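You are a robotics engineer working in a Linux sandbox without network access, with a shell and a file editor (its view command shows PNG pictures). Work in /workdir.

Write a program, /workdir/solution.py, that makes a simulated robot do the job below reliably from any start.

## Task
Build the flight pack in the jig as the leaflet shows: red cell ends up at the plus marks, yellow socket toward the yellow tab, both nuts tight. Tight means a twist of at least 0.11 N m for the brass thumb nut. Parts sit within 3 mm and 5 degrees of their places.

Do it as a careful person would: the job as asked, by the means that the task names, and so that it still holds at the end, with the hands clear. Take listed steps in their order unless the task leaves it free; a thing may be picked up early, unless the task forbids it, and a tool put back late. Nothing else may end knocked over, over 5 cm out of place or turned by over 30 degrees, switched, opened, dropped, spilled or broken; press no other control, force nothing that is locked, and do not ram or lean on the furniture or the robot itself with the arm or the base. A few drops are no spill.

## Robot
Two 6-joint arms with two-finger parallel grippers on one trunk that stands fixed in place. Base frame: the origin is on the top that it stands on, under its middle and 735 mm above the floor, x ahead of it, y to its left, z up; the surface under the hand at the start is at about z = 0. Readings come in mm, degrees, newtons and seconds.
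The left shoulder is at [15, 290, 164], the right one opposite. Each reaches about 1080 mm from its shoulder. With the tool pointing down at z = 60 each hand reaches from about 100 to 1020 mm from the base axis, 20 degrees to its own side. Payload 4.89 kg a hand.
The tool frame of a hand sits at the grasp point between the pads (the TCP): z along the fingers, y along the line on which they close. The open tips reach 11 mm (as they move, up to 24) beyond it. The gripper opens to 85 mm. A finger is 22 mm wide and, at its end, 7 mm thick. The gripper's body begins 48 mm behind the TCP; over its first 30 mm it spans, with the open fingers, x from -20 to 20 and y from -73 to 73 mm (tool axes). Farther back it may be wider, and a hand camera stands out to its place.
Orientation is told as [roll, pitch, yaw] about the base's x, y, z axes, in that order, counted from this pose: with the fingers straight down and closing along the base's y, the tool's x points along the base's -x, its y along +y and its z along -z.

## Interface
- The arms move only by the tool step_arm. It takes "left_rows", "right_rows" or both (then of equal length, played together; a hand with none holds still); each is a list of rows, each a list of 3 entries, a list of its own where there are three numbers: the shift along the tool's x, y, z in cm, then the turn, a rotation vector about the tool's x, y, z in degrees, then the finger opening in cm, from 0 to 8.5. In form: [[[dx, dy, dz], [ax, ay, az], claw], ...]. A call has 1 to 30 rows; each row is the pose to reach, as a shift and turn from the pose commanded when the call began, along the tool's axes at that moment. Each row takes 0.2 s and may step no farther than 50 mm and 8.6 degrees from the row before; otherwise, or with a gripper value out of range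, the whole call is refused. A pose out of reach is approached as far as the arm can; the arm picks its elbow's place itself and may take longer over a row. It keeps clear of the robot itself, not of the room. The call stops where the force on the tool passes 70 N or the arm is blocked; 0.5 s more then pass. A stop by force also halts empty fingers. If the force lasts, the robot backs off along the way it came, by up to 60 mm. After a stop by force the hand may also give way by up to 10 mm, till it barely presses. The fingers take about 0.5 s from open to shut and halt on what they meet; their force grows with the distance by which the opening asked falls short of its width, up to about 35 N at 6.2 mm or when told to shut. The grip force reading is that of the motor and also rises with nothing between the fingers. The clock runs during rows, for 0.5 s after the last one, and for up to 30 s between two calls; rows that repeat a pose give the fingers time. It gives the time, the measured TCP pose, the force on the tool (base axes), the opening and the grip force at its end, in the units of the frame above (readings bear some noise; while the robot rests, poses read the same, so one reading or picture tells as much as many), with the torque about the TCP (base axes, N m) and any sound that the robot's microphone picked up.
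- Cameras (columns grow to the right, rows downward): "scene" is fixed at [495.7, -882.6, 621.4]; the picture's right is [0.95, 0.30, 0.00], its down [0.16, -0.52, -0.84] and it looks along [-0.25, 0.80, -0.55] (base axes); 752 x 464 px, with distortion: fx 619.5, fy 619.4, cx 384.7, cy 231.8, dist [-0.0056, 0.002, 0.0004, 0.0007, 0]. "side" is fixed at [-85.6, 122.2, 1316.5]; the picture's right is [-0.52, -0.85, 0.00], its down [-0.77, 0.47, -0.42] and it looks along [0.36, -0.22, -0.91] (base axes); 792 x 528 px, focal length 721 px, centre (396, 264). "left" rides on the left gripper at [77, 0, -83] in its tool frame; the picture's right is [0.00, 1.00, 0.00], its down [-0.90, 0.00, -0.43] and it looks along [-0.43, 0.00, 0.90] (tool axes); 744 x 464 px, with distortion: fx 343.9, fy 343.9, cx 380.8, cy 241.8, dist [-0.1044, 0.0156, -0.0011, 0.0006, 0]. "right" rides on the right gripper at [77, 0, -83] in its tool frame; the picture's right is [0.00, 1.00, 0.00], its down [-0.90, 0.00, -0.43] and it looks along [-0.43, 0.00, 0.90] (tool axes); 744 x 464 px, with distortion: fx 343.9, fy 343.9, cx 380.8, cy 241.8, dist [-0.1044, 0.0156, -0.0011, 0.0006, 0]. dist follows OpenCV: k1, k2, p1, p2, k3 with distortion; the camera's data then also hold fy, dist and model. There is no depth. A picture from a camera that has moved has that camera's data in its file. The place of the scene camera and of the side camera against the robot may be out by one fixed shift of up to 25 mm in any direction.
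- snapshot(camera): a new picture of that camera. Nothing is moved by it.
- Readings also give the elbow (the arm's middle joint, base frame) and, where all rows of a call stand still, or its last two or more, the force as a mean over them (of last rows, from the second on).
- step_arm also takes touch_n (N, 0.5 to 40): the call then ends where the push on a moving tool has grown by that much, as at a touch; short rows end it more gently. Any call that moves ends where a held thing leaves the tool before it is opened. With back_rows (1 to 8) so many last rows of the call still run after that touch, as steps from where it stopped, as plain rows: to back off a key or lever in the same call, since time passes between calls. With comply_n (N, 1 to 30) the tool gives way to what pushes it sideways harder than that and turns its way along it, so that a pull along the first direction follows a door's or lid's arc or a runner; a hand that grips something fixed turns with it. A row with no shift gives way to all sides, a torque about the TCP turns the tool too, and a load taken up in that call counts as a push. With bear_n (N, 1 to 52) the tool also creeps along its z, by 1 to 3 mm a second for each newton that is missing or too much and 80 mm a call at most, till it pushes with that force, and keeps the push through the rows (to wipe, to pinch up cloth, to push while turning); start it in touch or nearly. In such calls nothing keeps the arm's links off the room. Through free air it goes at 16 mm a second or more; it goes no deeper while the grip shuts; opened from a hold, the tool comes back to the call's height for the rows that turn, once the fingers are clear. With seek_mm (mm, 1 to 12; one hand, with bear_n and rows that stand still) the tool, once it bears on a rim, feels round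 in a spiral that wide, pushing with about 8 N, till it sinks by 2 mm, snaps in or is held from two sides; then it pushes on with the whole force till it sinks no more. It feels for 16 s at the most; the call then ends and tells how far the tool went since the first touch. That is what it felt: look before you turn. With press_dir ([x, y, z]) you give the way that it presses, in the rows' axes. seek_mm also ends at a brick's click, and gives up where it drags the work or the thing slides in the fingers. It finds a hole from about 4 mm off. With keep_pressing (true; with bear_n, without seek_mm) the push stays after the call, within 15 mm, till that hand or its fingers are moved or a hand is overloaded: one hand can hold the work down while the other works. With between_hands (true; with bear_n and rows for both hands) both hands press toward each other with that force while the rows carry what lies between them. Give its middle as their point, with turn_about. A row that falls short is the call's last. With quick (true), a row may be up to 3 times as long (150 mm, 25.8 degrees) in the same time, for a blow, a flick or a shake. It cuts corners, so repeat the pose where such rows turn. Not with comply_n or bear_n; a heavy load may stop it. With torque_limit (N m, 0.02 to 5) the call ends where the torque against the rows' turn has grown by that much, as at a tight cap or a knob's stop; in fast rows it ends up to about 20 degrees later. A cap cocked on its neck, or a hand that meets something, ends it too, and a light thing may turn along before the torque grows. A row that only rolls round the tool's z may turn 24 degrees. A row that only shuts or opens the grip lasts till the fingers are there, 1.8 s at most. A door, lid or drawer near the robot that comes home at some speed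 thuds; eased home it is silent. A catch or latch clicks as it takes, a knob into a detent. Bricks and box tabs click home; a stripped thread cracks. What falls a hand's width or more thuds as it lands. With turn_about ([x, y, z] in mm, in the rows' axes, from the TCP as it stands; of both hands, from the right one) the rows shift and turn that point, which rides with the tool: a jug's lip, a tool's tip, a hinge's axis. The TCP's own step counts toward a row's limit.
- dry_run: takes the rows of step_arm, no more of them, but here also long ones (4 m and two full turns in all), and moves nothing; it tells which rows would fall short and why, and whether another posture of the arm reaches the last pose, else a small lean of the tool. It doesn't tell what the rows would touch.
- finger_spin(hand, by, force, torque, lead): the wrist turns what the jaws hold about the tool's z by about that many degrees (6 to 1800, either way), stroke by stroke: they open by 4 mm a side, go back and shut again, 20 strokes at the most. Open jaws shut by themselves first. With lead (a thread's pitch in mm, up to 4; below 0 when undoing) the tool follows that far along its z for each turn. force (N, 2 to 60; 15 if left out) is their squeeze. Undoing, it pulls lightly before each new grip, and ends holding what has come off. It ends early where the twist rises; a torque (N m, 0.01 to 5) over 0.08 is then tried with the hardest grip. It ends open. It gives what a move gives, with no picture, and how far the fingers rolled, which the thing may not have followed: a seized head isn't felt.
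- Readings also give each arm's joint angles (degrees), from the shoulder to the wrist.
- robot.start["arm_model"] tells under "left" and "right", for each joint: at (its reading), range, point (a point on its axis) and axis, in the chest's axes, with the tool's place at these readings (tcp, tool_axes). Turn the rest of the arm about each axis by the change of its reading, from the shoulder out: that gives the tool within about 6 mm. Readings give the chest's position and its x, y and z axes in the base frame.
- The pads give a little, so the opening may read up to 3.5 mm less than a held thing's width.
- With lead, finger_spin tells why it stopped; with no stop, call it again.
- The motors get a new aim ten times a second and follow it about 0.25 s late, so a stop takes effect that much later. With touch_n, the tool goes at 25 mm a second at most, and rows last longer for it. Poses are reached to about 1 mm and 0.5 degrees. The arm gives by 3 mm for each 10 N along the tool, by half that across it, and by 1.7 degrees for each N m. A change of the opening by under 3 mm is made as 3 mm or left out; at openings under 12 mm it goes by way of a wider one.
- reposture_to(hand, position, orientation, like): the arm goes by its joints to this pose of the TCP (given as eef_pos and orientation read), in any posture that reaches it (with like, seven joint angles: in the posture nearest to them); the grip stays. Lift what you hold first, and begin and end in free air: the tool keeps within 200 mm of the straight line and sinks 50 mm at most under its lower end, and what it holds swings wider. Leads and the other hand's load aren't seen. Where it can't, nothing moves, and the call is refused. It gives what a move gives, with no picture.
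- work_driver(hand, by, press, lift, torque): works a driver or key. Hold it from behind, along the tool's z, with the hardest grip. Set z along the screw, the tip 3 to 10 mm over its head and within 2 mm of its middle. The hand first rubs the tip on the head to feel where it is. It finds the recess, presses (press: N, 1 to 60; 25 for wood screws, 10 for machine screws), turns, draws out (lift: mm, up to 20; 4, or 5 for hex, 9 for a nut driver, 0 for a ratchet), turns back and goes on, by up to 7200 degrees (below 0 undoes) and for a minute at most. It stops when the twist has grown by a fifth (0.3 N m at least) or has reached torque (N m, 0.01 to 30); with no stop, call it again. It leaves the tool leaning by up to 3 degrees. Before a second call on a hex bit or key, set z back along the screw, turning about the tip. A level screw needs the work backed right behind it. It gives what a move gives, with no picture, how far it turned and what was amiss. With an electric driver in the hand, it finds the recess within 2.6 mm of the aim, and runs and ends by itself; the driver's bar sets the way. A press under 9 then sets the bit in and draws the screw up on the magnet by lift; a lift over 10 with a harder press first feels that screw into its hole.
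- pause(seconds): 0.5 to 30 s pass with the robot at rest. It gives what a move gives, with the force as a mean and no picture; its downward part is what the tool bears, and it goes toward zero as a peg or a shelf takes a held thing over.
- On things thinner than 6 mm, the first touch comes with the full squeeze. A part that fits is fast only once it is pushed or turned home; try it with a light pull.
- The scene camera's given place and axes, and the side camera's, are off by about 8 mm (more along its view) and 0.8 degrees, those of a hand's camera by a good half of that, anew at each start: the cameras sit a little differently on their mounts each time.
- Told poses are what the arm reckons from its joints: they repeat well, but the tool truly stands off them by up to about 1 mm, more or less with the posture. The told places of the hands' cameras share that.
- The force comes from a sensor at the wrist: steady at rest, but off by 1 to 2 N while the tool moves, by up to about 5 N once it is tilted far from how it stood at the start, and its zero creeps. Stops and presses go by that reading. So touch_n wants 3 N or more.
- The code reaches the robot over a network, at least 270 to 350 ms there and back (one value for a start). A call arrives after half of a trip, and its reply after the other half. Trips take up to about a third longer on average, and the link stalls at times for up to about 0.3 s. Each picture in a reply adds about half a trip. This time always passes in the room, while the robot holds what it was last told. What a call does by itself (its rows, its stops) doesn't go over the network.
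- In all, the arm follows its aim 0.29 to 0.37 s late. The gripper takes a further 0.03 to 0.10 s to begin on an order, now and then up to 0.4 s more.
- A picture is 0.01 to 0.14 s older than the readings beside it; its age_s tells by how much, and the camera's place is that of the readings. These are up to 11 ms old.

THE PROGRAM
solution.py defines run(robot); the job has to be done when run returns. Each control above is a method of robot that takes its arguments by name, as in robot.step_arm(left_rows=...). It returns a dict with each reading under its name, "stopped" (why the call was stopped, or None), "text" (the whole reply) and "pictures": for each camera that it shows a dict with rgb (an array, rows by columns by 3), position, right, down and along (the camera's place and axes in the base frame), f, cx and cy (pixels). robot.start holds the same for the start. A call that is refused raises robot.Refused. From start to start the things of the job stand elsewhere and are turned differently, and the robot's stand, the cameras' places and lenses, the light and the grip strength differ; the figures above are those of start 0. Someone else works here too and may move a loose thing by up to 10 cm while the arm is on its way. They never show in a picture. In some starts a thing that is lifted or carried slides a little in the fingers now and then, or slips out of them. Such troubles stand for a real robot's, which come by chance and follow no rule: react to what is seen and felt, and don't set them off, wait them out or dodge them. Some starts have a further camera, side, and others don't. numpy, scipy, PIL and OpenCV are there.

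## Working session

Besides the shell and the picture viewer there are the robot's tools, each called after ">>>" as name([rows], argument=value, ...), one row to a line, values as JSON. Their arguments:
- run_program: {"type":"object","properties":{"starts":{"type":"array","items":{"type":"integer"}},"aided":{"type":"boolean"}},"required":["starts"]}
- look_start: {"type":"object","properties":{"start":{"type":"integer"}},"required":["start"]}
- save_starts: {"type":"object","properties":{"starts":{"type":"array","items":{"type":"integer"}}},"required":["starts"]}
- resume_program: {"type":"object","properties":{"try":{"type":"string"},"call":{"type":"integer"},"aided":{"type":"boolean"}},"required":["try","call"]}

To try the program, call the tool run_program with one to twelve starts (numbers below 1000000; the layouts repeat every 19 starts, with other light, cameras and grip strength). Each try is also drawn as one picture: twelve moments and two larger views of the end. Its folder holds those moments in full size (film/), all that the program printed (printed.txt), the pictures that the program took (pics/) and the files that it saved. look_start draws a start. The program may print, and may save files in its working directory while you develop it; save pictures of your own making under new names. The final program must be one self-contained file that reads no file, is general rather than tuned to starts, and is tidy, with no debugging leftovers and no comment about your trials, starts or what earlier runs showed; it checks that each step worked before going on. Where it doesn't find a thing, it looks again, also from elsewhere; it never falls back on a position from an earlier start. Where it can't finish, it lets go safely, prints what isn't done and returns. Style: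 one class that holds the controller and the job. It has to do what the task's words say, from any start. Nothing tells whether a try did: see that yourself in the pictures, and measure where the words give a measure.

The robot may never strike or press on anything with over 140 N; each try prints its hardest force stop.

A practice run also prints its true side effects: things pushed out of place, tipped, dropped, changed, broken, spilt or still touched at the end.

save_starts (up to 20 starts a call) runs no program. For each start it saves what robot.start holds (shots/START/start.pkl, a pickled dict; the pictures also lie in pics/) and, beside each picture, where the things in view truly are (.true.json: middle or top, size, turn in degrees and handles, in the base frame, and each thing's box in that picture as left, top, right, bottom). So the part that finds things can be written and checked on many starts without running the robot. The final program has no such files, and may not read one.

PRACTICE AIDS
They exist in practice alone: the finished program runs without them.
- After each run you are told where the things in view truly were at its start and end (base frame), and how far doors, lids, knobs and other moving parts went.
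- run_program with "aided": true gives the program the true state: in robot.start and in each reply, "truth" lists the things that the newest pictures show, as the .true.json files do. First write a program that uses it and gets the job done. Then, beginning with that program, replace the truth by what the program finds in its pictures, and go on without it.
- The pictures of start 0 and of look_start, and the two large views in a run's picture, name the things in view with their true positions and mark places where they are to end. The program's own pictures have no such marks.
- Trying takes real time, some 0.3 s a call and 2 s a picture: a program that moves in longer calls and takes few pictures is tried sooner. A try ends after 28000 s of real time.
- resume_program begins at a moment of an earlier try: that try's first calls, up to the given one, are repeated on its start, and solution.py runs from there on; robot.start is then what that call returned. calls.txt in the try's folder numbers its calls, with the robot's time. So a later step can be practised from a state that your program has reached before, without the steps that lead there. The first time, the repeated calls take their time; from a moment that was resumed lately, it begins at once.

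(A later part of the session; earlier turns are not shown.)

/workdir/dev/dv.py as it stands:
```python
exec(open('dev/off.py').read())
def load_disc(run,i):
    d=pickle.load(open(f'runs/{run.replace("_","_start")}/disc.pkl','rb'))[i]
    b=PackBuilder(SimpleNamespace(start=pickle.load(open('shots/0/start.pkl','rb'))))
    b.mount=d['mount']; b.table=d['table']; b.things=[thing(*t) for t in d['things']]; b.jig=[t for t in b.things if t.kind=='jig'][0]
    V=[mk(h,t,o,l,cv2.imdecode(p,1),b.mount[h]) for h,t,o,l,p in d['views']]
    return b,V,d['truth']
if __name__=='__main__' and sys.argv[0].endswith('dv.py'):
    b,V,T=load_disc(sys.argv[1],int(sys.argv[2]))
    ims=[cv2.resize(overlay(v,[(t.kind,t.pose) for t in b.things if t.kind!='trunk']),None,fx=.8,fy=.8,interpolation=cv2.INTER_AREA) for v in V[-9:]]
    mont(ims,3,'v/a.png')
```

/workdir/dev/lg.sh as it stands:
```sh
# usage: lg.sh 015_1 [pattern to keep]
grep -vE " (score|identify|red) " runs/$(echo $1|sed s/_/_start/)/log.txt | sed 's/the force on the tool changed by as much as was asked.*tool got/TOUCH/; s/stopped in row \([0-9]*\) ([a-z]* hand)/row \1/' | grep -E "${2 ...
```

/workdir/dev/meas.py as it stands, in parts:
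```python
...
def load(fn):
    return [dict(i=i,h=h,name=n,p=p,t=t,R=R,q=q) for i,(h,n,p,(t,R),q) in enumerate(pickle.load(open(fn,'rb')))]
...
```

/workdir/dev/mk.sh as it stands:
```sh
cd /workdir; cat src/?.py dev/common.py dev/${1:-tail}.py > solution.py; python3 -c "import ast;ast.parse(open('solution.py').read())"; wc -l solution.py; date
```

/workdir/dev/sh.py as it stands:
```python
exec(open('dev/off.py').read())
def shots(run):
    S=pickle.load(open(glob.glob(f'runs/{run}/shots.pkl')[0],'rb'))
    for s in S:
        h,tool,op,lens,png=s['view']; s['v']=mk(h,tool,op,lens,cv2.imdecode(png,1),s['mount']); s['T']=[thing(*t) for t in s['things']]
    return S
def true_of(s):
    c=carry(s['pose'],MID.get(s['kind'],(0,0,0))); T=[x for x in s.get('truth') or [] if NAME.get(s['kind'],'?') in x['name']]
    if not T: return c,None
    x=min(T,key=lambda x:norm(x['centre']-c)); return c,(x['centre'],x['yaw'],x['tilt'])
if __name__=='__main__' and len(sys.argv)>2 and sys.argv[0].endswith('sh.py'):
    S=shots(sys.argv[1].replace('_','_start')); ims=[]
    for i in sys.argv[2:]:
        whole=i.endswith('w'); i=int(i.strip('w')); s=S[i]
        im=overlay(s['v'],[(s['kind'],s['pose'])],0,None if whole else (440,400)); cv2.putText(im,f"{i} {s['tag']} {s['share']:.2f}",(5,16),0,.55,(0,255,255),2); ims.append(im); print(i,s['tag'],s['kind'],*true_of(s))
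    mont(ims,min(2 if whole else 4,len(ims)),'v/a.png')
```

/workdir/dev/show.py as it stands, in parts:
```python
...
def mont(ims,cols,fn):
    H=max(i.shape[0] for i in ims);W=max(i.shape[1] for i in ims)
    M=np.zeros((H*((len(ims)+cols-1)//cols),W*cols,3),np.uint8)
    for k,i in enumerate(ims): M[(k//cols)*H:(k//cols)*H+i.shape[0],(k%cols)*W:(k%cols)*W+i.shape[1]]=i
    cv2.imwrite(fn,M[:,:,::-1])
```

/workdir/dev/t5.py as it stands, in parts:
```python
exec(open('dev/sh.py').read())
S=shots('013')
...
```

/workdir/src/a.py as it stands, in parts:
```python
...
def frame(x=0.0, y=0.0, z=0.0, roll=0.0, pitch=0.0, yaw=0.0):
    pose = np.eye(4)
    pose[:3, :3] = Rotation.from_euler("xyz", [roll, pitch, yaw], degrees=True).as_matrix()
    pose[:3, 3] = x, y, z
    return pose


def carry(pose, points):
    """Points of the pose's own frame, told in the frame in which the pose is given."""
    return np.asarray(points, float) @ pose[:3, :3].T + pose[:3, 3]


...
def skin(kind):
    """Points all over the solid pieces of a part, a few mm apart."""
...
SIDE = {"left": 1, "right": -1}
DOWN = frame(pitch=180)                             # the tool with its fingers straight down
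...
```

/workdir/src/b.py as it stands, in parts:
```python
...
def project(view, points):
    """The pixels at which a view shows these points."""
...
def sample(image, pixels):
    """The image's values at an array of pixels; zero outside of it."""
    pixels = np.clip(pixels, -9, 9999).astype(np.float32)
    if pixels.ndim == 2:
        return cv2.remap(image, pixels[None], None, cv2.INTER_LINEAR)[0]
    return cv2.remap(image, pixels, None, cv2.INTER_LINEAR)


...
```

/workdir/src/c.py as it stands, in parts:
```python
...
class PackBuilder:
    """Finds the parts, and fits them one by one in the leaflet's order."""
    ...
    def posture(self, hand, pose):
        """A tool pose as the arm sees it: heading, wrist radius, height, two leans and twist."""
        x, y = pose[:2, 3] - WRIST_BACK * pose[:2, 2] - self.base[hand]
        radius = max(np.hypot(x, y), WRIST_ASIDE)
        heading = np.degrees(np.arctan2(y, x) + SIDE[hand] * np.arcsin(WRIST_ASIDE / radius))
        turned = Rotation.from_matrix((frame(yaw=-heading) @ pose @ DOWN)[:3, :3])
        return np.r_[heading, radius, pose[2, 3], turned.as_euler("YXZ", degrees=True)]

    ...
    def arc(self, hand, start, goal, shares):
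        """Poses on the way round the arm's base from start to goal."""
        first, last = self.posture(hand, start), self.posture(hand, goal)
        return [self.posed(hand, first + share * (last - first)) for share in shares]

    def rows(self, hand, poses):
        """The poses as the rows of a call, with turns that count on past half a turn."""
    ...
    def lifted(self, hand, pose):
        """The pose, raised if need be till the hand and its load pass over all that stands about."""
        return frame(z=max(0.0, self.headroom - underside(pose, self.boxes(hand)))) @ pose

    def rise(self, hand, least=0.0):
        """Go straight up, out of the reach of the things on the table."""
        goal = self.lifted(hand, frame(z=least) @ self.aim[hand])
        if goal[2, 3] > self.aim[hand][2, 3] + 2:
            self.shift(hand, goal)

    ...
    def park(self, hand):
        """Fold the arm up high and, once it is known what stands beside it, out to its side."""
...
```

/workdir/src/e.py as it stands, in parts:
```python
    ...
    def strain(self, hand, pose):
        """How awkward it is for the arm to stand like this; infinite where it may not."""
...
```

```bash
cd /workdir && sh dev/lg.sh 022_4 "plan|aside|MISHAP|DROP|discovered|off|check|held|reply.*heard" 200 | awk '/DROP board/{p=1} p' | head -70
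```

```text
328 759s DROP board [ 344.8 -138.1  154.7]
329 761s MISHAP RuntimeError: the board has slipped out of the fingers ['persist', 'assemble', 'insert', 'insert', 'travel', 'glide', 'play', 'play']
364 829s discovered 3 cover(469,-186,135) board(363,-180,-156,tilt9) nut(247,-107,6) nut(215,37,-55)
366 829s plan board right [ 362.98 -180.29    4.18] tilt 9 lean 0 at [14.    0.   32.08] open 29.4 cost 25.96 1
375 879s aside [ 340. -260.    0.] 0.0 tool tilt 0.22
383 896s plan board right [ 340. -260.    0.] tilt 0 lean 0 at [14.    0.   29.08] open 29.4 cost 19.83 1
394 919s held board #73 0.79 [ 0.    0.45 -0.08  0.02  0.11 -0.03]
400 928s held board #76 0.77 [ 0.09  0.11 -0.54 -0.   -0.46  0.01]
400 928s off [ 0.1   0.37  0.03  0.36  0.12 -0.08]
403 932s check board #77 0.78 [-0.17  0.15  0.6  -0.05 -0.01  0.08]
405 932s plan cover right [ 469.06 -186.02   -0.  ] tilt 0 lean 0 at [ 0.  0. 65.] open 71.0 cost 21.51 1
415 960s DROP cover [380.1 -50.8 190.8]
416 962s MISHAP RuntimeError: the cover has slipped out of the fingers ['persist', 'assemble', 'insert', 'insert', 'travel', 'glide', 'play', 'play']
435 1000s discovered 4 nut(214,37,-84) nut(247,-107,106)
453 1060s discovered 5 cover(397,-236,-36) nut(215,37,-61) nut(247,-107,35)
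455 1060s plan cover right [ 396.85 -236.08   -0.  ] tilt 0 lean 0 at [ 0.  0. 65.] open 71.0 cost 21.56 1
466 1113s held cover #84 0.76 [-0.06  0.54 -0.35 -0.03  0.05  0.03]
472 1121s held cover #87 0.78 [-0.01  0.03 -0.01 -0.    0.01  0.04]
472 1121s off [ 0.69  0.51 78.66 -0.03  0.23 -0.01]
474 1124s held cover #88 0.76 [-0.05  0.03 -0.03 -0.    0.04  0.04]
480 1131s held cover #91 0.76 [ 0.02  0.01  0.02  0.   -0.02  0.03]
480 1131s off [ 0.58  0.12 78.86 -0.02 -0.27 -0.02]
482 1134s held cover #92 0.74 [-0.02  0.01 -0.01  0.    0.01  0.03]
488 1142s held cover #95 0.78 [ 0.04  0.01  0.03  0.   -0.03  0.01]
488 1142s off [ 0.58  0.08 79.06 -0.03  0.22 -0.01]
490 1144s held cover #96 0.74 [ 0.01  0.01  0.01  0.   -0.01  0.01]
496 1152s held cover #99 0.77 [ 0.06  0.    0.04  0.   -0.05  0.01]
496 1152s off [-0.58  0.22 78.68 -0.06 -0.27  0.  ]
498 1154s held cover #100 0.74 [ 0.01  0.    0.    0.   -0.01  0.01]
504 1162s held cover #103 0.77 [ 0.05  0.    0.03  0.   -0.04  0.01]
504 1162s off [-0.45  0.7  78.86 -0.06  0.22 -0.03]
506 1164s held cover #104 0.76 [ 0.04 -0.    0.03  0.   -0.04  0.01]
512 1172s held cover #107 0.76 [ 0.01  0.01 -0.01  0.   -0.    0.01]
512 1172s off [ 0.21 -0.81 78.77  0.04 -0.28 -0.  ]
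513 1174s MISHAP RuntimeError: the cover does not go in ['persist', 'assemble', 'insert', 'insert']
514 1174s aside [ 380. -280.    0.] 0.0 tool tilt 0.14
554 1259s discovered 6 cover(381,-280,-180) nut(247,-107,-12) nut(215,37,41)
556 1259s plan cover right [ 380.99 -280.36   -0.  ] tilt 0 lean 0 at [ 0.  0. 65.] open 71.0 cost 19.35 1
567 1307s held cover #111 0.73 [ 0.02  0.6  -0.42 -0.03  0.02 -0.02]
573 1315s held cover #114 0.72 [ 0.03  0.04  0.05  0.   -0.02  0.02]
573 1315s off [ 0.23 -0.52 66.34  0.   -0.03 -0.13]
575 1318s held cover #115 0.75 [ 0.05  0.04  0.04 -0.   -0.03  0.02]
581 1326s held cover #118 0.74 [ 0.01  0.02  0.03  0.   -0.01  0.02]
581 1326s off [-0.09 -0.44 66.67  0.03 -0.13 -0.09]
583 1329s held cover #119 0.75 [ 0.04  0.02  0.02  0.   -0.02  0.02]
589 1338s held cover #122 0.75 [-0.    0.01  0.01  0.   -0.    0.02]
589 1338s off [ 0.41 -0.56 66.58 -0.06  0.08  0.3 ]
591 1340s held cover #123 0.75 [ 0.01  0.01 -0.    0.   -0.01  0.01]
597 1349s held cover #126 0.74 [ 0.01  0.01  0.04  0.   -0.02  0.01]
597 1349s off [-0.64 -0.14 66.7  -0.04 -0.12  0.27]
599 1351s held cover #127 0.73 [ 0.06  0.01  0.03  0.   -0.05  0.01]
605 1360s held cover #130 0.75 [-0.01  0.01  0.01  0.    0.    0.02]
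605 1360s off [ 0.47  1.17 66.81 -0.01  0.08 -0.23]
607 1362s held cover #131 0.72 [ 0.04  0.01  0.01  0.   -0.03  0.01]
613 1371s held cover #134 0.74 [-0.02  0.01  0.01 -0.    0.01  0.02]
613 1371s off [ 0.6  -0.72 66.62  0.01  0.08 -0.19]
614 1373s MISHAP RuntimeError: the cover does not go in ['persist', 'assemble', 'insert', 'insert']
615 1373s aside [ 380. -280.    0.] 0.0 tool tilt 0.23
655 1458s discovered 7 cover(381,-280,180) nut(215,37,-61) nut(247,-107,18)
657 1458s plan cover right [ 380.73 -280.06   -0.  ] tilt 0 lean 0 at [ 0.  0. 65.] open 71.0 cost 19.36 1
668 1512s held cover #138 0.74 [-0.14  0.62 -0.37 -0.03  0.15  0.01]
674 1521s held cover #141 0.75 [ 0.    0.03  0.06 -0.01 -0.01  0.05]
674 1521s off [ 0.03  0.19 66.64 -0.04 -0.04 -0.12]
676 1524s held cover #142 0.75 [ 0.02  0.04  0.05 -0.   -0.03  0.05]
682 1532s held cover #145 0.75 [-0.01  0.01  0.03 -0.01  0.    0.04]
682 1532s off [ 0.32  0.24 66.66 -0.03 -0.04 -0.08]
684 1535s held cover #146 0.74 [ 0.02  0.01  0.02 -0.   -0.01  0.03]
690 1543s held cover #149 0.75 [-0.01  0.01  0.02 -0.    0.01  0.03]
690 1543s off [ 0.92  0.54 66.66 -0.02 -0.04 -0.05]
692 1546s held cover #150 0.74 [ 0.    0.    0.01  0.   -0.    0.02]
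```

```bash
cd /workdir && sh dev/lg.sh 022_2 "sight nut|held nut|off|feel|closed" 170 | awk '$1>=616 && $1<=826' | cut -c1-150
```

```text
618 1602s sight nut #88 0.96 [-0.32 -0.02  0.   -0.   -0.   -0.  ]
619 1610s feel left 0.49 None [1.0, -1.8, 1.5] [0.25, 0.15, -0.03] [ 0.02 -0.13  0.38 -0.05 -0.2   0.03]
620 1610s sight nut #89 0.94 [ 0.07  0.21  0.   -0.   -0.   -0.  ]
621 1613s feel left 0.28 None [0.9, -1.9, 0.4] [0.26, 0.13, -0.01] [-0.31  0.2   0.25 -0.07 -0.21  0.03]
622 1613s sight nut #90 0.9 [-0.35  0.3  -0.   -0.   -0.    0.  ]
623 1616s closed 16.8 19.5 [1.1, -1.8, 0.4]
627 1622s held nut #91 0.97 [ 0.01  0.1  -1.49  0.01  0.04  0.  ]
628 1624s feel left 0.12 None [1.5, -1.6, 0.8] [0.21, 0.21, -0.01] [ 0.13  0.23  0.11 -0.06  0.07 -0.17]
630 1626s feel left 0.34 None [1.6, -1.7, 1.4] [0.24, 0.22, -0.02] [ 0.18  0.02  0.28 -0.06  0.07  0.19]
631 1628s feel left 4.01 None [-1.1, -0.2, 12.3] [0.26, 0.18, -0.02] [ 0.28  0.05  3.52 -0.12  0.04  0.1 ]
633 1629s held nut #94 0.91 [0.   0.07 0.08 0.   0.02 0.  ]
633 1629s off [ 0.39  0.05  5.69 -0.1   0.01  0.1 ]
649 1813s sight nut #96 0.95 [ 0.98  0.27  0.    0.   -0.   -0.  ]
650 1820s feel right 0.19 None [-1.5, -0.5, 1.9] [0.06, -0.19, 0.02] [-0.24  0.03  0.13  0.07 -0.08 -0.2 ]
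651 1820s sight nut #97 0.88 [-0.31 -0.22 -0.   -0.   -0.   -0.  ]
652 1824s feel right -0.01 None [-0.6, -0.8, 1.7] [0.1, -0.07, 0.03] [-0.04  0.37 -0.05  0.06 -0.07 -0.19]
653 1824s sight nut #98 0.86 [ 0.14  0.29 -0.   -0.    0.   -0.  ]
654 1826s closed 16.5 19.3 [-1.1, -0.6, 1.8]
699 1933s sight nut #99 0.89 [-1.59 -0.45  0.   -0.    0.   -0.19]
700 1940s feel left 0.01 None [0.5, -1.0, 0.1] [0.09, 0.03, 0.13] [ 0.18 -0.02 -0.   -0.05 -0.11  0.12]
701 1940s sight nut #100 0.92 [ 0.69  0.28  0.    0.   -0.   -0.06]
702 1944s feel left 0.21 None [0.0, -1.4, 0.9] [0.07, 0.0, 0.1] [-0.33 -0.08  0.15 -0.05 -0.14  0.18]
703 1944s sight nut #101 0.92 [ 0.   -0.05 -0.   -0.    0.    0.06]
704 1946s closed 16.5 19.8 [-0.1, -1.0, 1.2]
710 1961s MISHAP RuntimeError: the nut has slipped out of the fingers ['persist', 'assemble', 'fetch', 'clear', 'set_aside', 'feel', 'play', 'play']
749 2036s sight nut #102 0.83 [ 1.05  0.5   0.    0.   -0.   -0.  ]
750 2043s feel right 0.28 None [-1.5, -1.1, 1.5] [0.15, -0.21, 0.03] [ 0.05  0.26  0.24  0.16  0.08 -0.17]
751 2043s sight nut #103 0.73 [ 0.   -0.16 -0.   -0.    0.   -0.  ]
752 2047s feel right 0.59 None [-2.4, -0.2, 0.8] [0.02, -0.33, 0.02] [-0.17  0.47  0.5   0.15  0.07 -0.17]
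753 2047s sight nut #104 0.75 [-0.27  0.01 -0.   -0.   -0.   -0.  ]
754 2049s closed 16.8 19.5 [-2.0, -0.5, 1.1]
758 2055s held nut #105 0.81 [ 0.    0.01 -0.08  0.01  0.02 -0.  ]
759 2057s feel right -0.07 None [-1.1, -0.9, 1.5] [0.13, -0.16, 0.02] [-0.26  0.03 -0.03 -0.27  0.02 -0.18]
761 2060s feel right 0.22 None [-1.6, -0.1, 1.2] [0.02, -0.21, 0.03] [ 0.03 -0.02  0.22 -0.28  0.02 -0.01]
762 2062s feel right 0.22 None [-2.2, 0.0, 1.8] [-0.02, -0.2, 0.01] [-0.14  0.07  0.21 -0.27  0.02 -0.01]
764 2063s held nut #108 0.34 [-0.04  0.08 -7.34  0.    0.01 -0.  ]
768 2075s feel right 2.53 row 29: the force on the tool changed by as mu [-1.3, -0.5, 1.9] [0.07, -0.18, 0.02] [ 0.3   0.57 -0.    0.09 -0.15  0.08]
810 2161s sight nut #109 0.83 [-0.47 -0.29  0.    0.   -0.   -0.  ]
811 2168s feel right 0.19 None [-1.3, -0.7, 1.7] [0.1, -0.16, 0.02] [ 0.19  0.1   0.17  0.07 -0.16 -0.  ]
812 2168s sight nut #110 0.74 [-0.01  0.27 -0.   -0.   -0.   -0.  ]
813 2172s feel right -0.11 None [-2.0, -0.4, 1.4] [0.06, -0.26, 0.01] [ 0.15 -0.01 -0.09  0.04 -0.08 -0.  ]
814 2172s sight nut #111 0.74 [-0.25 -0.06 -0.   -0.   -0.    0.  ]
815 2174s closed 16.8 19.6 [-1.8, -0.6, 1.2]
819 2180s held nut #112 0.91 [ 0.01  0.02 -0.25 -0.    0.02  0.  ]
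820 2182s feel right -0.05 None [-1.6, 0.0, 1.4] [0.0, -0.2, 0.02] [-0.26 -0.2  -0.05  0.06  0.21 -0.18]
822 2185s feel right -0.06 None [-2.2, -0.4, 1.5] [0.04, -0.29, 0.01] [ 0.21  0.03 -0.05  0.06  0.2   0.19]
823 2186s feel right -0.15 None [-1.9, -0.8, 1.0] [0.07, -0.19, 0.02] [-0.13  0.12 -0.14  0.06  0.2   0.18]
825 2188s held nut #115 0.83 [-0.   -0.    0.13  0.    0.04 -0.  ]
825 2188s off [-0.17  0.12  1.38  0.03  0.25  0.2 ]
```

```bash
cd /workdir && python3 dev/sh.py 022_2 89 90 91 94 100 101 103 104 105 108 112 115 && cat > /tmp/raw.py <<'EOF'
exec(open('dev/sh.py').read())
S=shots(sys.argv[1].replace('_','_start')); ims=[]
for i in sys.argv[2:]:
    s=S[int(i)]; v=s['v']; uv=project(v,carry(s['pose'],skin(s['kind']))); c=(uv.min(0)+uv.max(0))/2; size=(360,330); zoom=min(7,.7*min(np.array(size)/(np.ptp(uv,axis=0)+1)))
    M=np.array([[zoom,0,size[0]/2-zoom*c[0]],[0,zoom,size[1]/2-zoom*c[1]]]); im=cv2.warpAffine(v.image.astype(np.uint8),M,size,flags=cv2.INTER_CUBIC)
    cv2.putText(im,f"{i} {s['tag']} {s['share']:.2f}",(5,16),0,.55,(0,255,255),2); ims.append(im)
mont(ims,min(4,len(ims)),'v/b.png')
EOF
cp /tmp/raw.py dev/raw.py; python3 dev/raw.py 022_2 89 90 91 94 100 101 103 104 105 108 112 115
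```

```text
89 sight nut [275.91  34.86   9.  ] ([277.0, 35.0, 9.0], 151.0, 0)
90 sight nut [275.56  35.16   9.  ] ([277.0, 35.0, 9.0], 151.0, 0)
91 held nut [380.57  93.19 133.31] ([382.0, 93.0, 133.0], 171.0, 0)
94 held nut [379.64  93.12 112.69] ([381.0, 93.0, 113.0], 172.0, 0)
100 sight nut [384.13 -77.38   8.5 ] ([385.0, -77.0, 8.0], -22.0, 90)
101 sight nut [384.12 -77.42   8.5 ] ([385.0, -77.0, 8.0], -22.0, 90)
103 sight nut [ 379.95 -120.47    9.  ] ([380.0, -120.0, 9.0], 43.0, 180)
104 sight nut [ 379.67 -120.46    9.  ] ([380.0, -120.0, 9.0], 43.0, 180)
105 held nut [378.84   6.2  134.73] ([379.0, 6.0, 135.0], 65.0, 180)
108 held nut [380.22   6.29 101.18] ([380.0, 7.0, 109.0], 65.0, 180)
112 held nut [379.92   6.48 134.75] ([380.0, 6.0, 135.0], 69.0, 180)
115 held nut [380.5    6.24 108.38] ([381.0, 7.0, 108.0], 69.0, 179)
```

View /workdir/v/b.png

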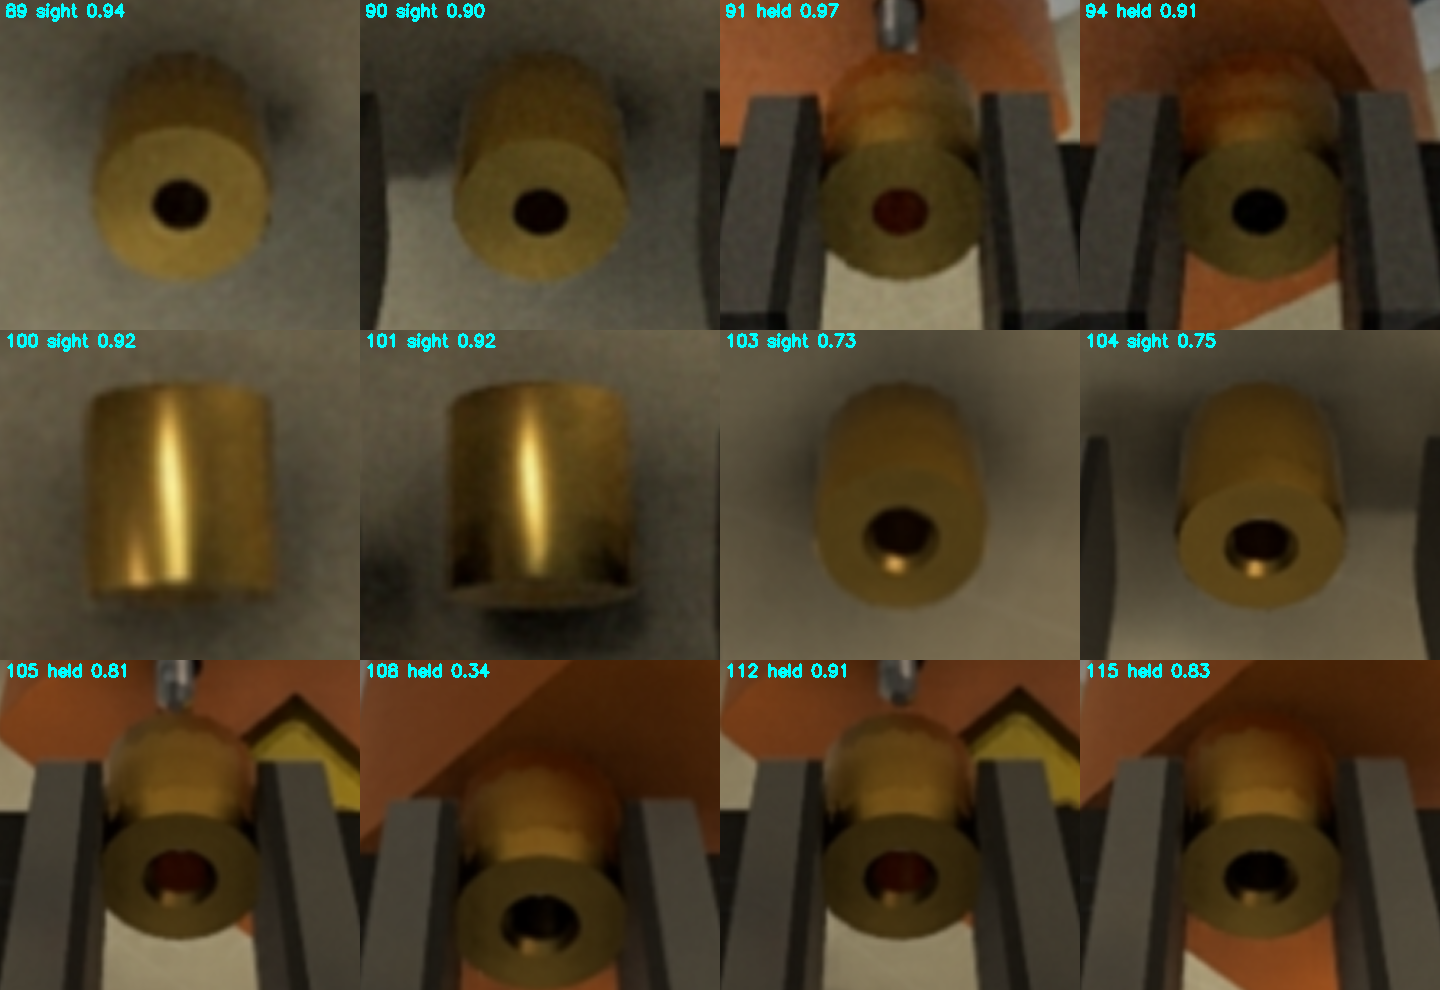

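```bash
cd /workdir && cat > dev/crop.py <<'EOF'
# usage: crop.py run:disc:name ... ; crops round the true place in the discovery views
exec(open('dev/dv.py').read())
ims=[]
for a in sys.argv[1:]:
    r,i,nm=a.split(':'); b,V,T=load_disc(r,int(i)); X=[x for t in T if t for x in t if nm in x['name']]; c=np.array(X[-1]['centre']); print(a,{k:v for k,v in X[-1].items() if k!='box'})
    got=[]
    for v in V:
        u=project(v,[c])[0]
        if 40<u[0]<700 and 40<u[1]<420 and sample(v.free,u[None])[0]==1:
            z=min(4,norm(v.camera[:3,3]-c)/344*1.7); M=np.array([[z,0,150-z*u[0]],[0,z,140-z*u[1]]]); got.append(cv2.warpAffine((255*(v.image/255)**.75).astype(np.uint8),M,(300,280),flags=cv2.INTER_CUBIC))
    got=[got[int(k)] for k in np.linspace(0,len(got)-1,5)]; ims+=got
mont(ims,5,'v/a.png')
EOF
python3 dev/crop.py 022_4:4:cover 022_4:0:cover 022_0:2:carrier 022_3:1:carrier; sh dev/lg.sh 022_2 "feel" 120 | sed -n 3,6p;  grep -h " off " runs/02[01]*/log.txt | awk '{print $0}' | grep -E "\[ *-?[0-9.]+ +-?[0-9.]+ +[3-7]\.[0-9]+ " | awk '{$1="";$2="";print}' | tr -d '[]' | awk '{printf "%s ",$4}'
```

```text
022_4:4:cover {'name': 'orange pack cover', 'centre': [397.0, -236.0, 38.0], 'size': [110.0, 55.0, 75.0], 'yaw': 144.0, 'tilt': 180, 'foot_top_z': [0.0, 75.0]}
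022_4:0:cover {'name': 'orange pack cover', 'centre': [469.0, -186.0, 38.0], 'size': [110.0, 55.0, 75.0], 'yaw': 135.0, 'tilt': 0, 'foot_top_z': [0.0, 75.0]}
022_0:2:carrier {'name': 'black cell carrier', 'centre': [314.0, -303.0, 21.0], 'size': [121.0, 55.0, 98.0], 'yaw': 177.0, 'tilt': 100, 'foot_top_z': [-14.0, 56.0]}
022_3:1:carrier {'name': 'black cell carrier', 'centre': [135.0, -227.0, 21.0], 'size': [121.0, 55.0, 98.0], 'yaw': -64.0, 'tilt': 100, 'foot_top_z': [-14.0, 56.0]}
112 312s feel right -0.17 None [-0.5, 0.2, 0.7] [-0.03, -0.07, 0.02] [-0.18 -0.34 -0.14 -0.07 -0.02  0.08]
114 315s feel right 0.01 None [-0.2, 0.1, 0.7] [-0.02, -0.03, 0.03] [ 0.22 -0.17  0.02  0.01  0.01  0.1 ]
121 335s feel right 0.31 None [-0.9, 0.2, -0.1] [-0.04, -0.13, 0.02] [ 0.02  0.06  0.24  0.05  0.02 -0.19]
123 337s feel right -0.16 None [0.2, -0.4, 1.0] [0.06, 0.04, 0.02] [ 0.   -0.34 -0.14  0.06  0.1  -0.24]
5.17 5.95 5.84 5.7 5.32 5.31 5.4 5.48 5.49 5.54 3.6 5.54 3.38 5.55 5.48 5.79 5.58 
```

View /workdir/v/a.png

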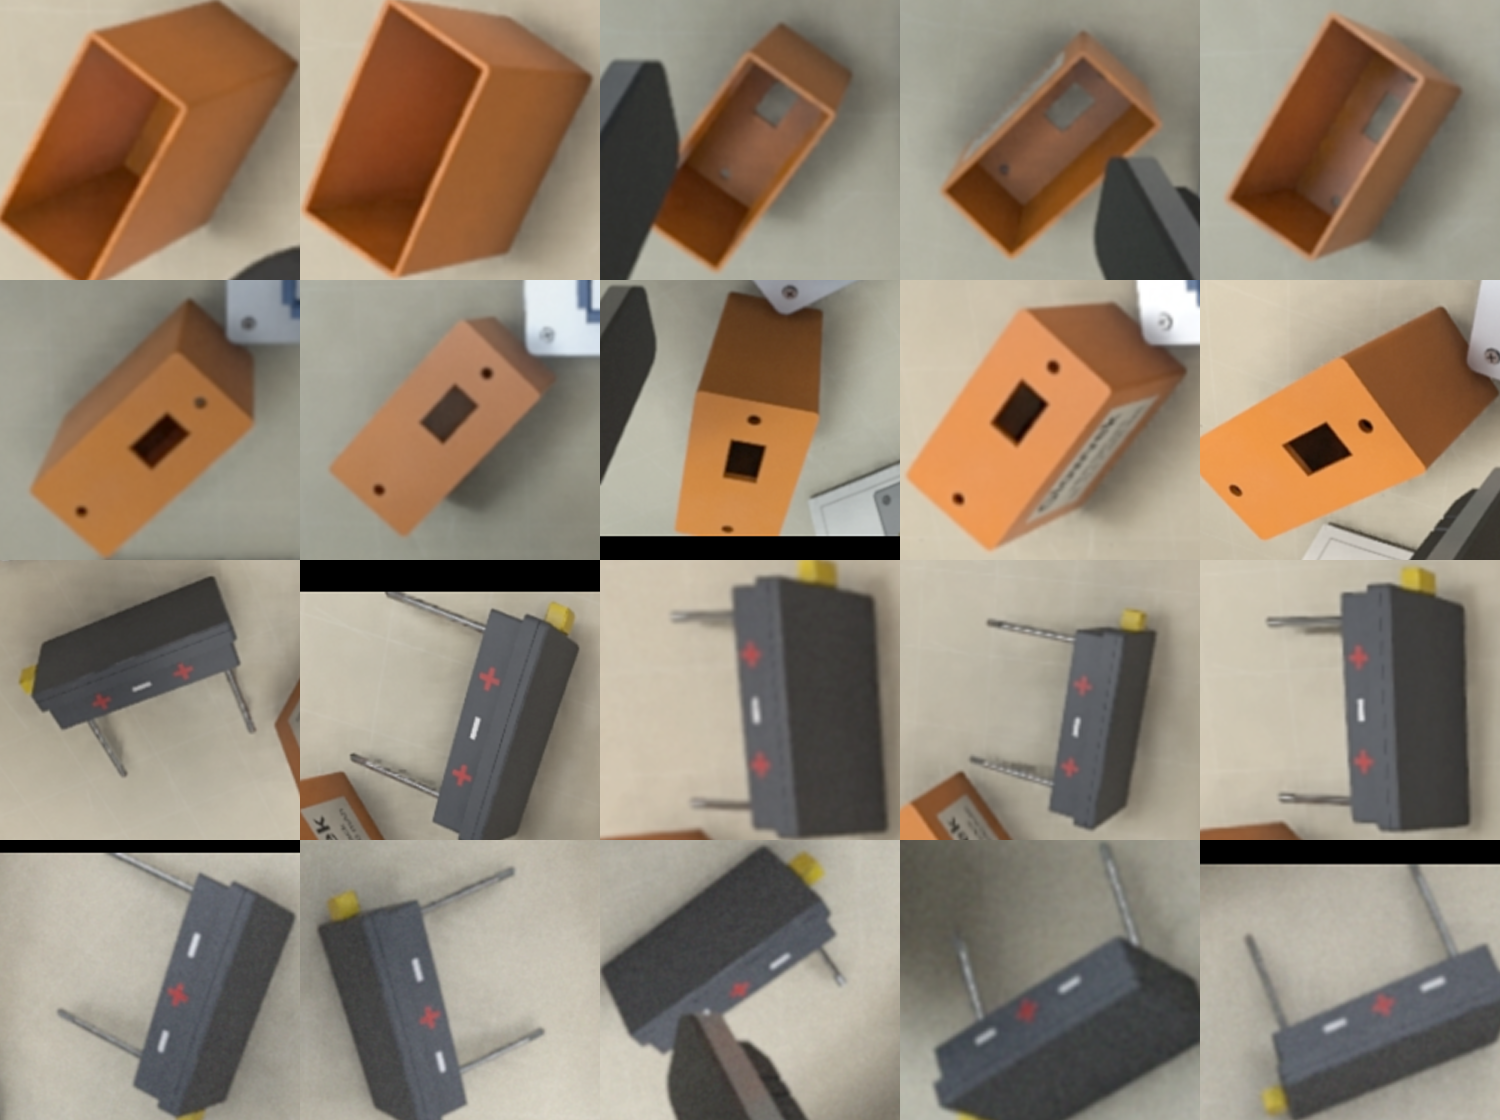

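```bash
cd /workdir && cat > dev/x3.py <<'EOF'
def run(robot):
    b=PackBuilder(robot)
    for h in SIDE: b.rise(h,max(0,350-b.aim[h][2,3]))
    b.park('right'); b.park('left')
    out=[]
    for (x,y),tilt,az,tw in product(((250,200),(340,280),(400,150),(480,100),(480,-150)),(30,45,60),range(0,360,30),(0,180)):
        pose=frame(x,y,25,yaw=az)@frame(pitch=tilt)@frame(yaw=tw)@DOWN
        st=b.strain('left',pose); post=b.posture('left',pose)
        if abs(post[5])>168: out.append((x,y,tilt,az,tw,post,st,'twist')); continue
        start, above = b.lifted('left', b.aim['left']), frame(z=126) @ pose
        way = b.arc('left', start, above, np.linspace(0, 1, 12)) + [pose]
        try: t=robot.dry_run(**b.rows('left', way))['text']
        except robot.Refused as e: t='REFUSED '+str(e)
        out.append((x,y,tilt,az,tw,post,st,t))
    pickle.dump(out,open('out.pkl','wb'))
EOF
sh dev/mk.sh x3
```

```text
1504 solution.py
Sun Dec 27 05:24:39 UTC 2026
```

>>> run_program(starts=[0], aided=true)

```text
start 0: the program ran to its end; ended at 128 s after 328 calls; force stops 0; side effects: none; picture: runs/023_start0/film.png
truly, at the start (base frame, mm): black cell carrier middle [288.0, -265.0, 49.0], turned 127.0 degrees; green contact board middle [149.0, -167.0, 8.0], turned 29.0 degrees; orange pack cover middle [431.0, -348.0, 38.0], turned -137.0 degrees; green lithium cell middle [151.0, 109.0, 35.0], turned 49.0 degrees; green lithium cell middle [290.0, 135.0, 40.0], turned -40.0 degrees; green lithium cell middle [344.0, 160.0, 40.0], turned 89.0 degrees; green lithium cell middle [290.0, 83.0, 40.0], turned 60.0 degrees; green lithium cell middle [419.0, 198.0, 35.0], turned -68.0 degrees; green lithium cell middle [350.0, 83.0, 40.0], turned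 160.0 degrees; brass thumb nut middle [91.0, -58.0, 9.0], turned -19.0 degrees; brass thumb nut middle [204.0, -83.0, 9.0], turned 125.0 degrees; leaflet middle [623.0, -3.0, 133.0], turned -82.0 degrees; blue cell stand middle [320.0, 135.0, 12.0], turned -90.0 degrees
truly, at the end (base frame, mm): black cell carrier middle [288.0, -265.0, 49.0], turned 127.0 degrees; green contact board middle [149.0, -167.0, 8.0], turned 29.0 degrees; orange pack cover middle [431.0, -348.0, 38.0], turned -137.0 degrees; green lithium cell middle [151.0, 109.0, 35.0], turned 49.0 degrees; green lithium cell middle [290.0, 135.0, 40.0], turned -40.0 degrees; green lithium cell middle [344.0, 160.0, 40.0], turned 89.0 degrees; green lithium cell middle [290.0, 83.0, 40.0], turned 60.0 degrees; green lithium cell middle [419.0, 198.0, 35.0], turned -68.0 degrees; green lithium cell middle [350.0, 83.0, 40.0], turned 160.0 degrees; brass thumb nut middle [91.0, -58.0, 9.0], turned -19.0 degrees; brass thumb nut middle [204.0, -83.0, 9.0], turned 125.0 degrees
```

```bash
cd /workdir && python3 - <<'EOF'
import pickle,re,collections,numpy as np
O=pickle.load(open('runs/023_start0/out.pkl','rb'))
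C=collections.Counter(re.sub(r'-?[\d.]+','#',o[-1])[:260] for o in O)
for k,v in C.most_common(12): print(v,k.replace('\n',' | '))
print('pos tilt: per azimuth (tw0 tw180); . ok, X short, t twist, i strain inf & ok, I strain inf & short')
rows=collections.defaultdict(str)
for x,y,tilt,az,tw,post,st,t in O:
    bad='fall short' in t or 'REFUSED' in t
    rows[x,y,tilt]+=('t' if t=='twist' else 'I' if bad and st==np.inf else 'i' if st==np.inf else 'X' if bad else '.')+(' ' if tw else '')
for k,v in rows.items(): print(k,v)
for x,y,tilt,az,tw,post,st,t in O:
    if 'fall short' in t and st<np.inf and (x,y)in((340,280),): print(tilt,az,tw,post.round(),t[:170].replace('\n',' '))
EOF
```

```text
270 every row is in reach
36 twist
10 left hand would fall short: row #, # (row #: the arm would meet the robot's body; short by # mm and # degrees; another posture of the arm reaches the last pose)
9 left hand would fall short: row # (row #: the arm would meet the robot's body; short by # mm and # degrees; no clear posture reaches the last pose from here; it does with the tool turned by [#, #, #] degrees about the base axes)
8 left hand would fall short: row # (row #: the arm would meet the robot's body; short by # mm and # degrees; another posture of the arm reaches the last pose)
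8 left hand would fall short: row #, #, # (row #: the arm would meet the robot's body; short by # mm and # degrees; no clear posture reaches the last pose from here; it does with the tool turned by [#, #, #] degrees about the base axes)
7 left hand would fall short: row #, # (row #: the arm would meet the robot's body; short by # mm and # degrees; no clear posture reaches the last pose from here; it does with the tool turned by [#, #, #] degrees about the base axes)
4 left hand would fall short: row #, #, #, #, # (row #: the arm would meet the robot's body; short by # mm and # degrees; no clear posture reaches the last pose from here; it does with the tool turned by [#, #, #] degrees about the base axes)
2 left hand would fall short: row #, #, #, # (row #: the arm would meet the robot's body; short by # mm and # degrees; no clear posture reaches the last pose from here; it does with the tool turned by [#, #, #] degrees about the base axes)
2 left hand would fall short: row #, # (row #: joint # at its end (# is at the shoulder); short by # mm and # degrees; another posture of the arm reaches the last pose)
1 left hand would fall short: row #, #, # (row #: the arm would meet the robot's body; short by # mm and # degrees; no clear posture reaches the last pose from here)
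1 left hand would fall short: row # (row #: joint # at its end (# is at the shoulder); short by # mm and # degrees; another posture of the arm reaches the last pose)
pos tilt: per azimuth (tw0 tw180); . ok, X short, t twist, i strain inf & ok, I strain inf & short
(250, 200, 30) .. .. .. XX II tI XX .. .. .. .. .t 
(250, 200, 45) .t .. .. II II II II .. .. .. .. .t 
(250, 200, 60) .t .. .. II II II II ii .. .. .t .t 
(340, 280, 30) .t .. .. .. XX II tX XX .. .. .. .. 
(340, 280, 45) .t .. .. .. II II tI II .. .. .. .. 
(340, 280, 60) .t .t .. .. II II tI II .. .. .. .t 
(400, 150, 30) .. .. .. .. .. t. .. .. .. .. .. .t 
(400, 150, 45) .t .. .. .. ii ti ii ii .. .. .. .t 
(400, 150, 60) .t .. .. .. II tI ii II .. .. .. .t 
(480, 100, 30) .. .. .. .. .. t. .. .. .. .. .. .t 
(480, 100, 45) .. .. .. .. ii ti ii ii .. .. .. .t 
(480, 100, 60) .t .. .. ii ii ti ii ii .. .. .. .t 
(480, -150, 30) .. .. .. .. .. .. .. .. .. .. .. .t 
(480, -150, 45) .. .. .. ii ii ii ii .. .. .. It it 
(480, -150, 60) ii .. ii ii ii ti ii ii .. II It It 
30 120 0 [ 26. 222.  25.  -2. -30.  95.] left hand would fall short: row 13 (row 13: the arm would meet the robot's body; short by 66.0 mm and 0.0 degrees; another posture of the arm reaches the last pose)
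30 120 180 [ 26. 222.  25.  -2. -30. -85.] left hand would fall short: row 13 (row 13: the arm would meet the robot's body; short by 66.0 mm and 0.0 degrees; another posture of the arm reaches the last pose)
30 180 180 [ -5. 212.  25. -30.   2.   4.] left hand would fall short: row 13 (row 13: the arm would meet the robot's body; short by 113.0 mm and 0.0 degrees; no clear posture reaches the last pose from here; it d
30 210 0 [ -20.  266.   25.  -20.   23. -134.] left hand would fall short: row 13 (row 13: the arm would meet the robot's body; short by 26.0 mm and 0.0 degrees; no clear posture reaches the last pose from here; it do
30 210 180 [-20. 266.  25. -20.  23.  46.] left hand would fall short: row 13 (row 13: the arm would meet the robot's body; short by 26.0 mm and 0.0 degrees; no clear posture reaches the last pose from here; it do
```

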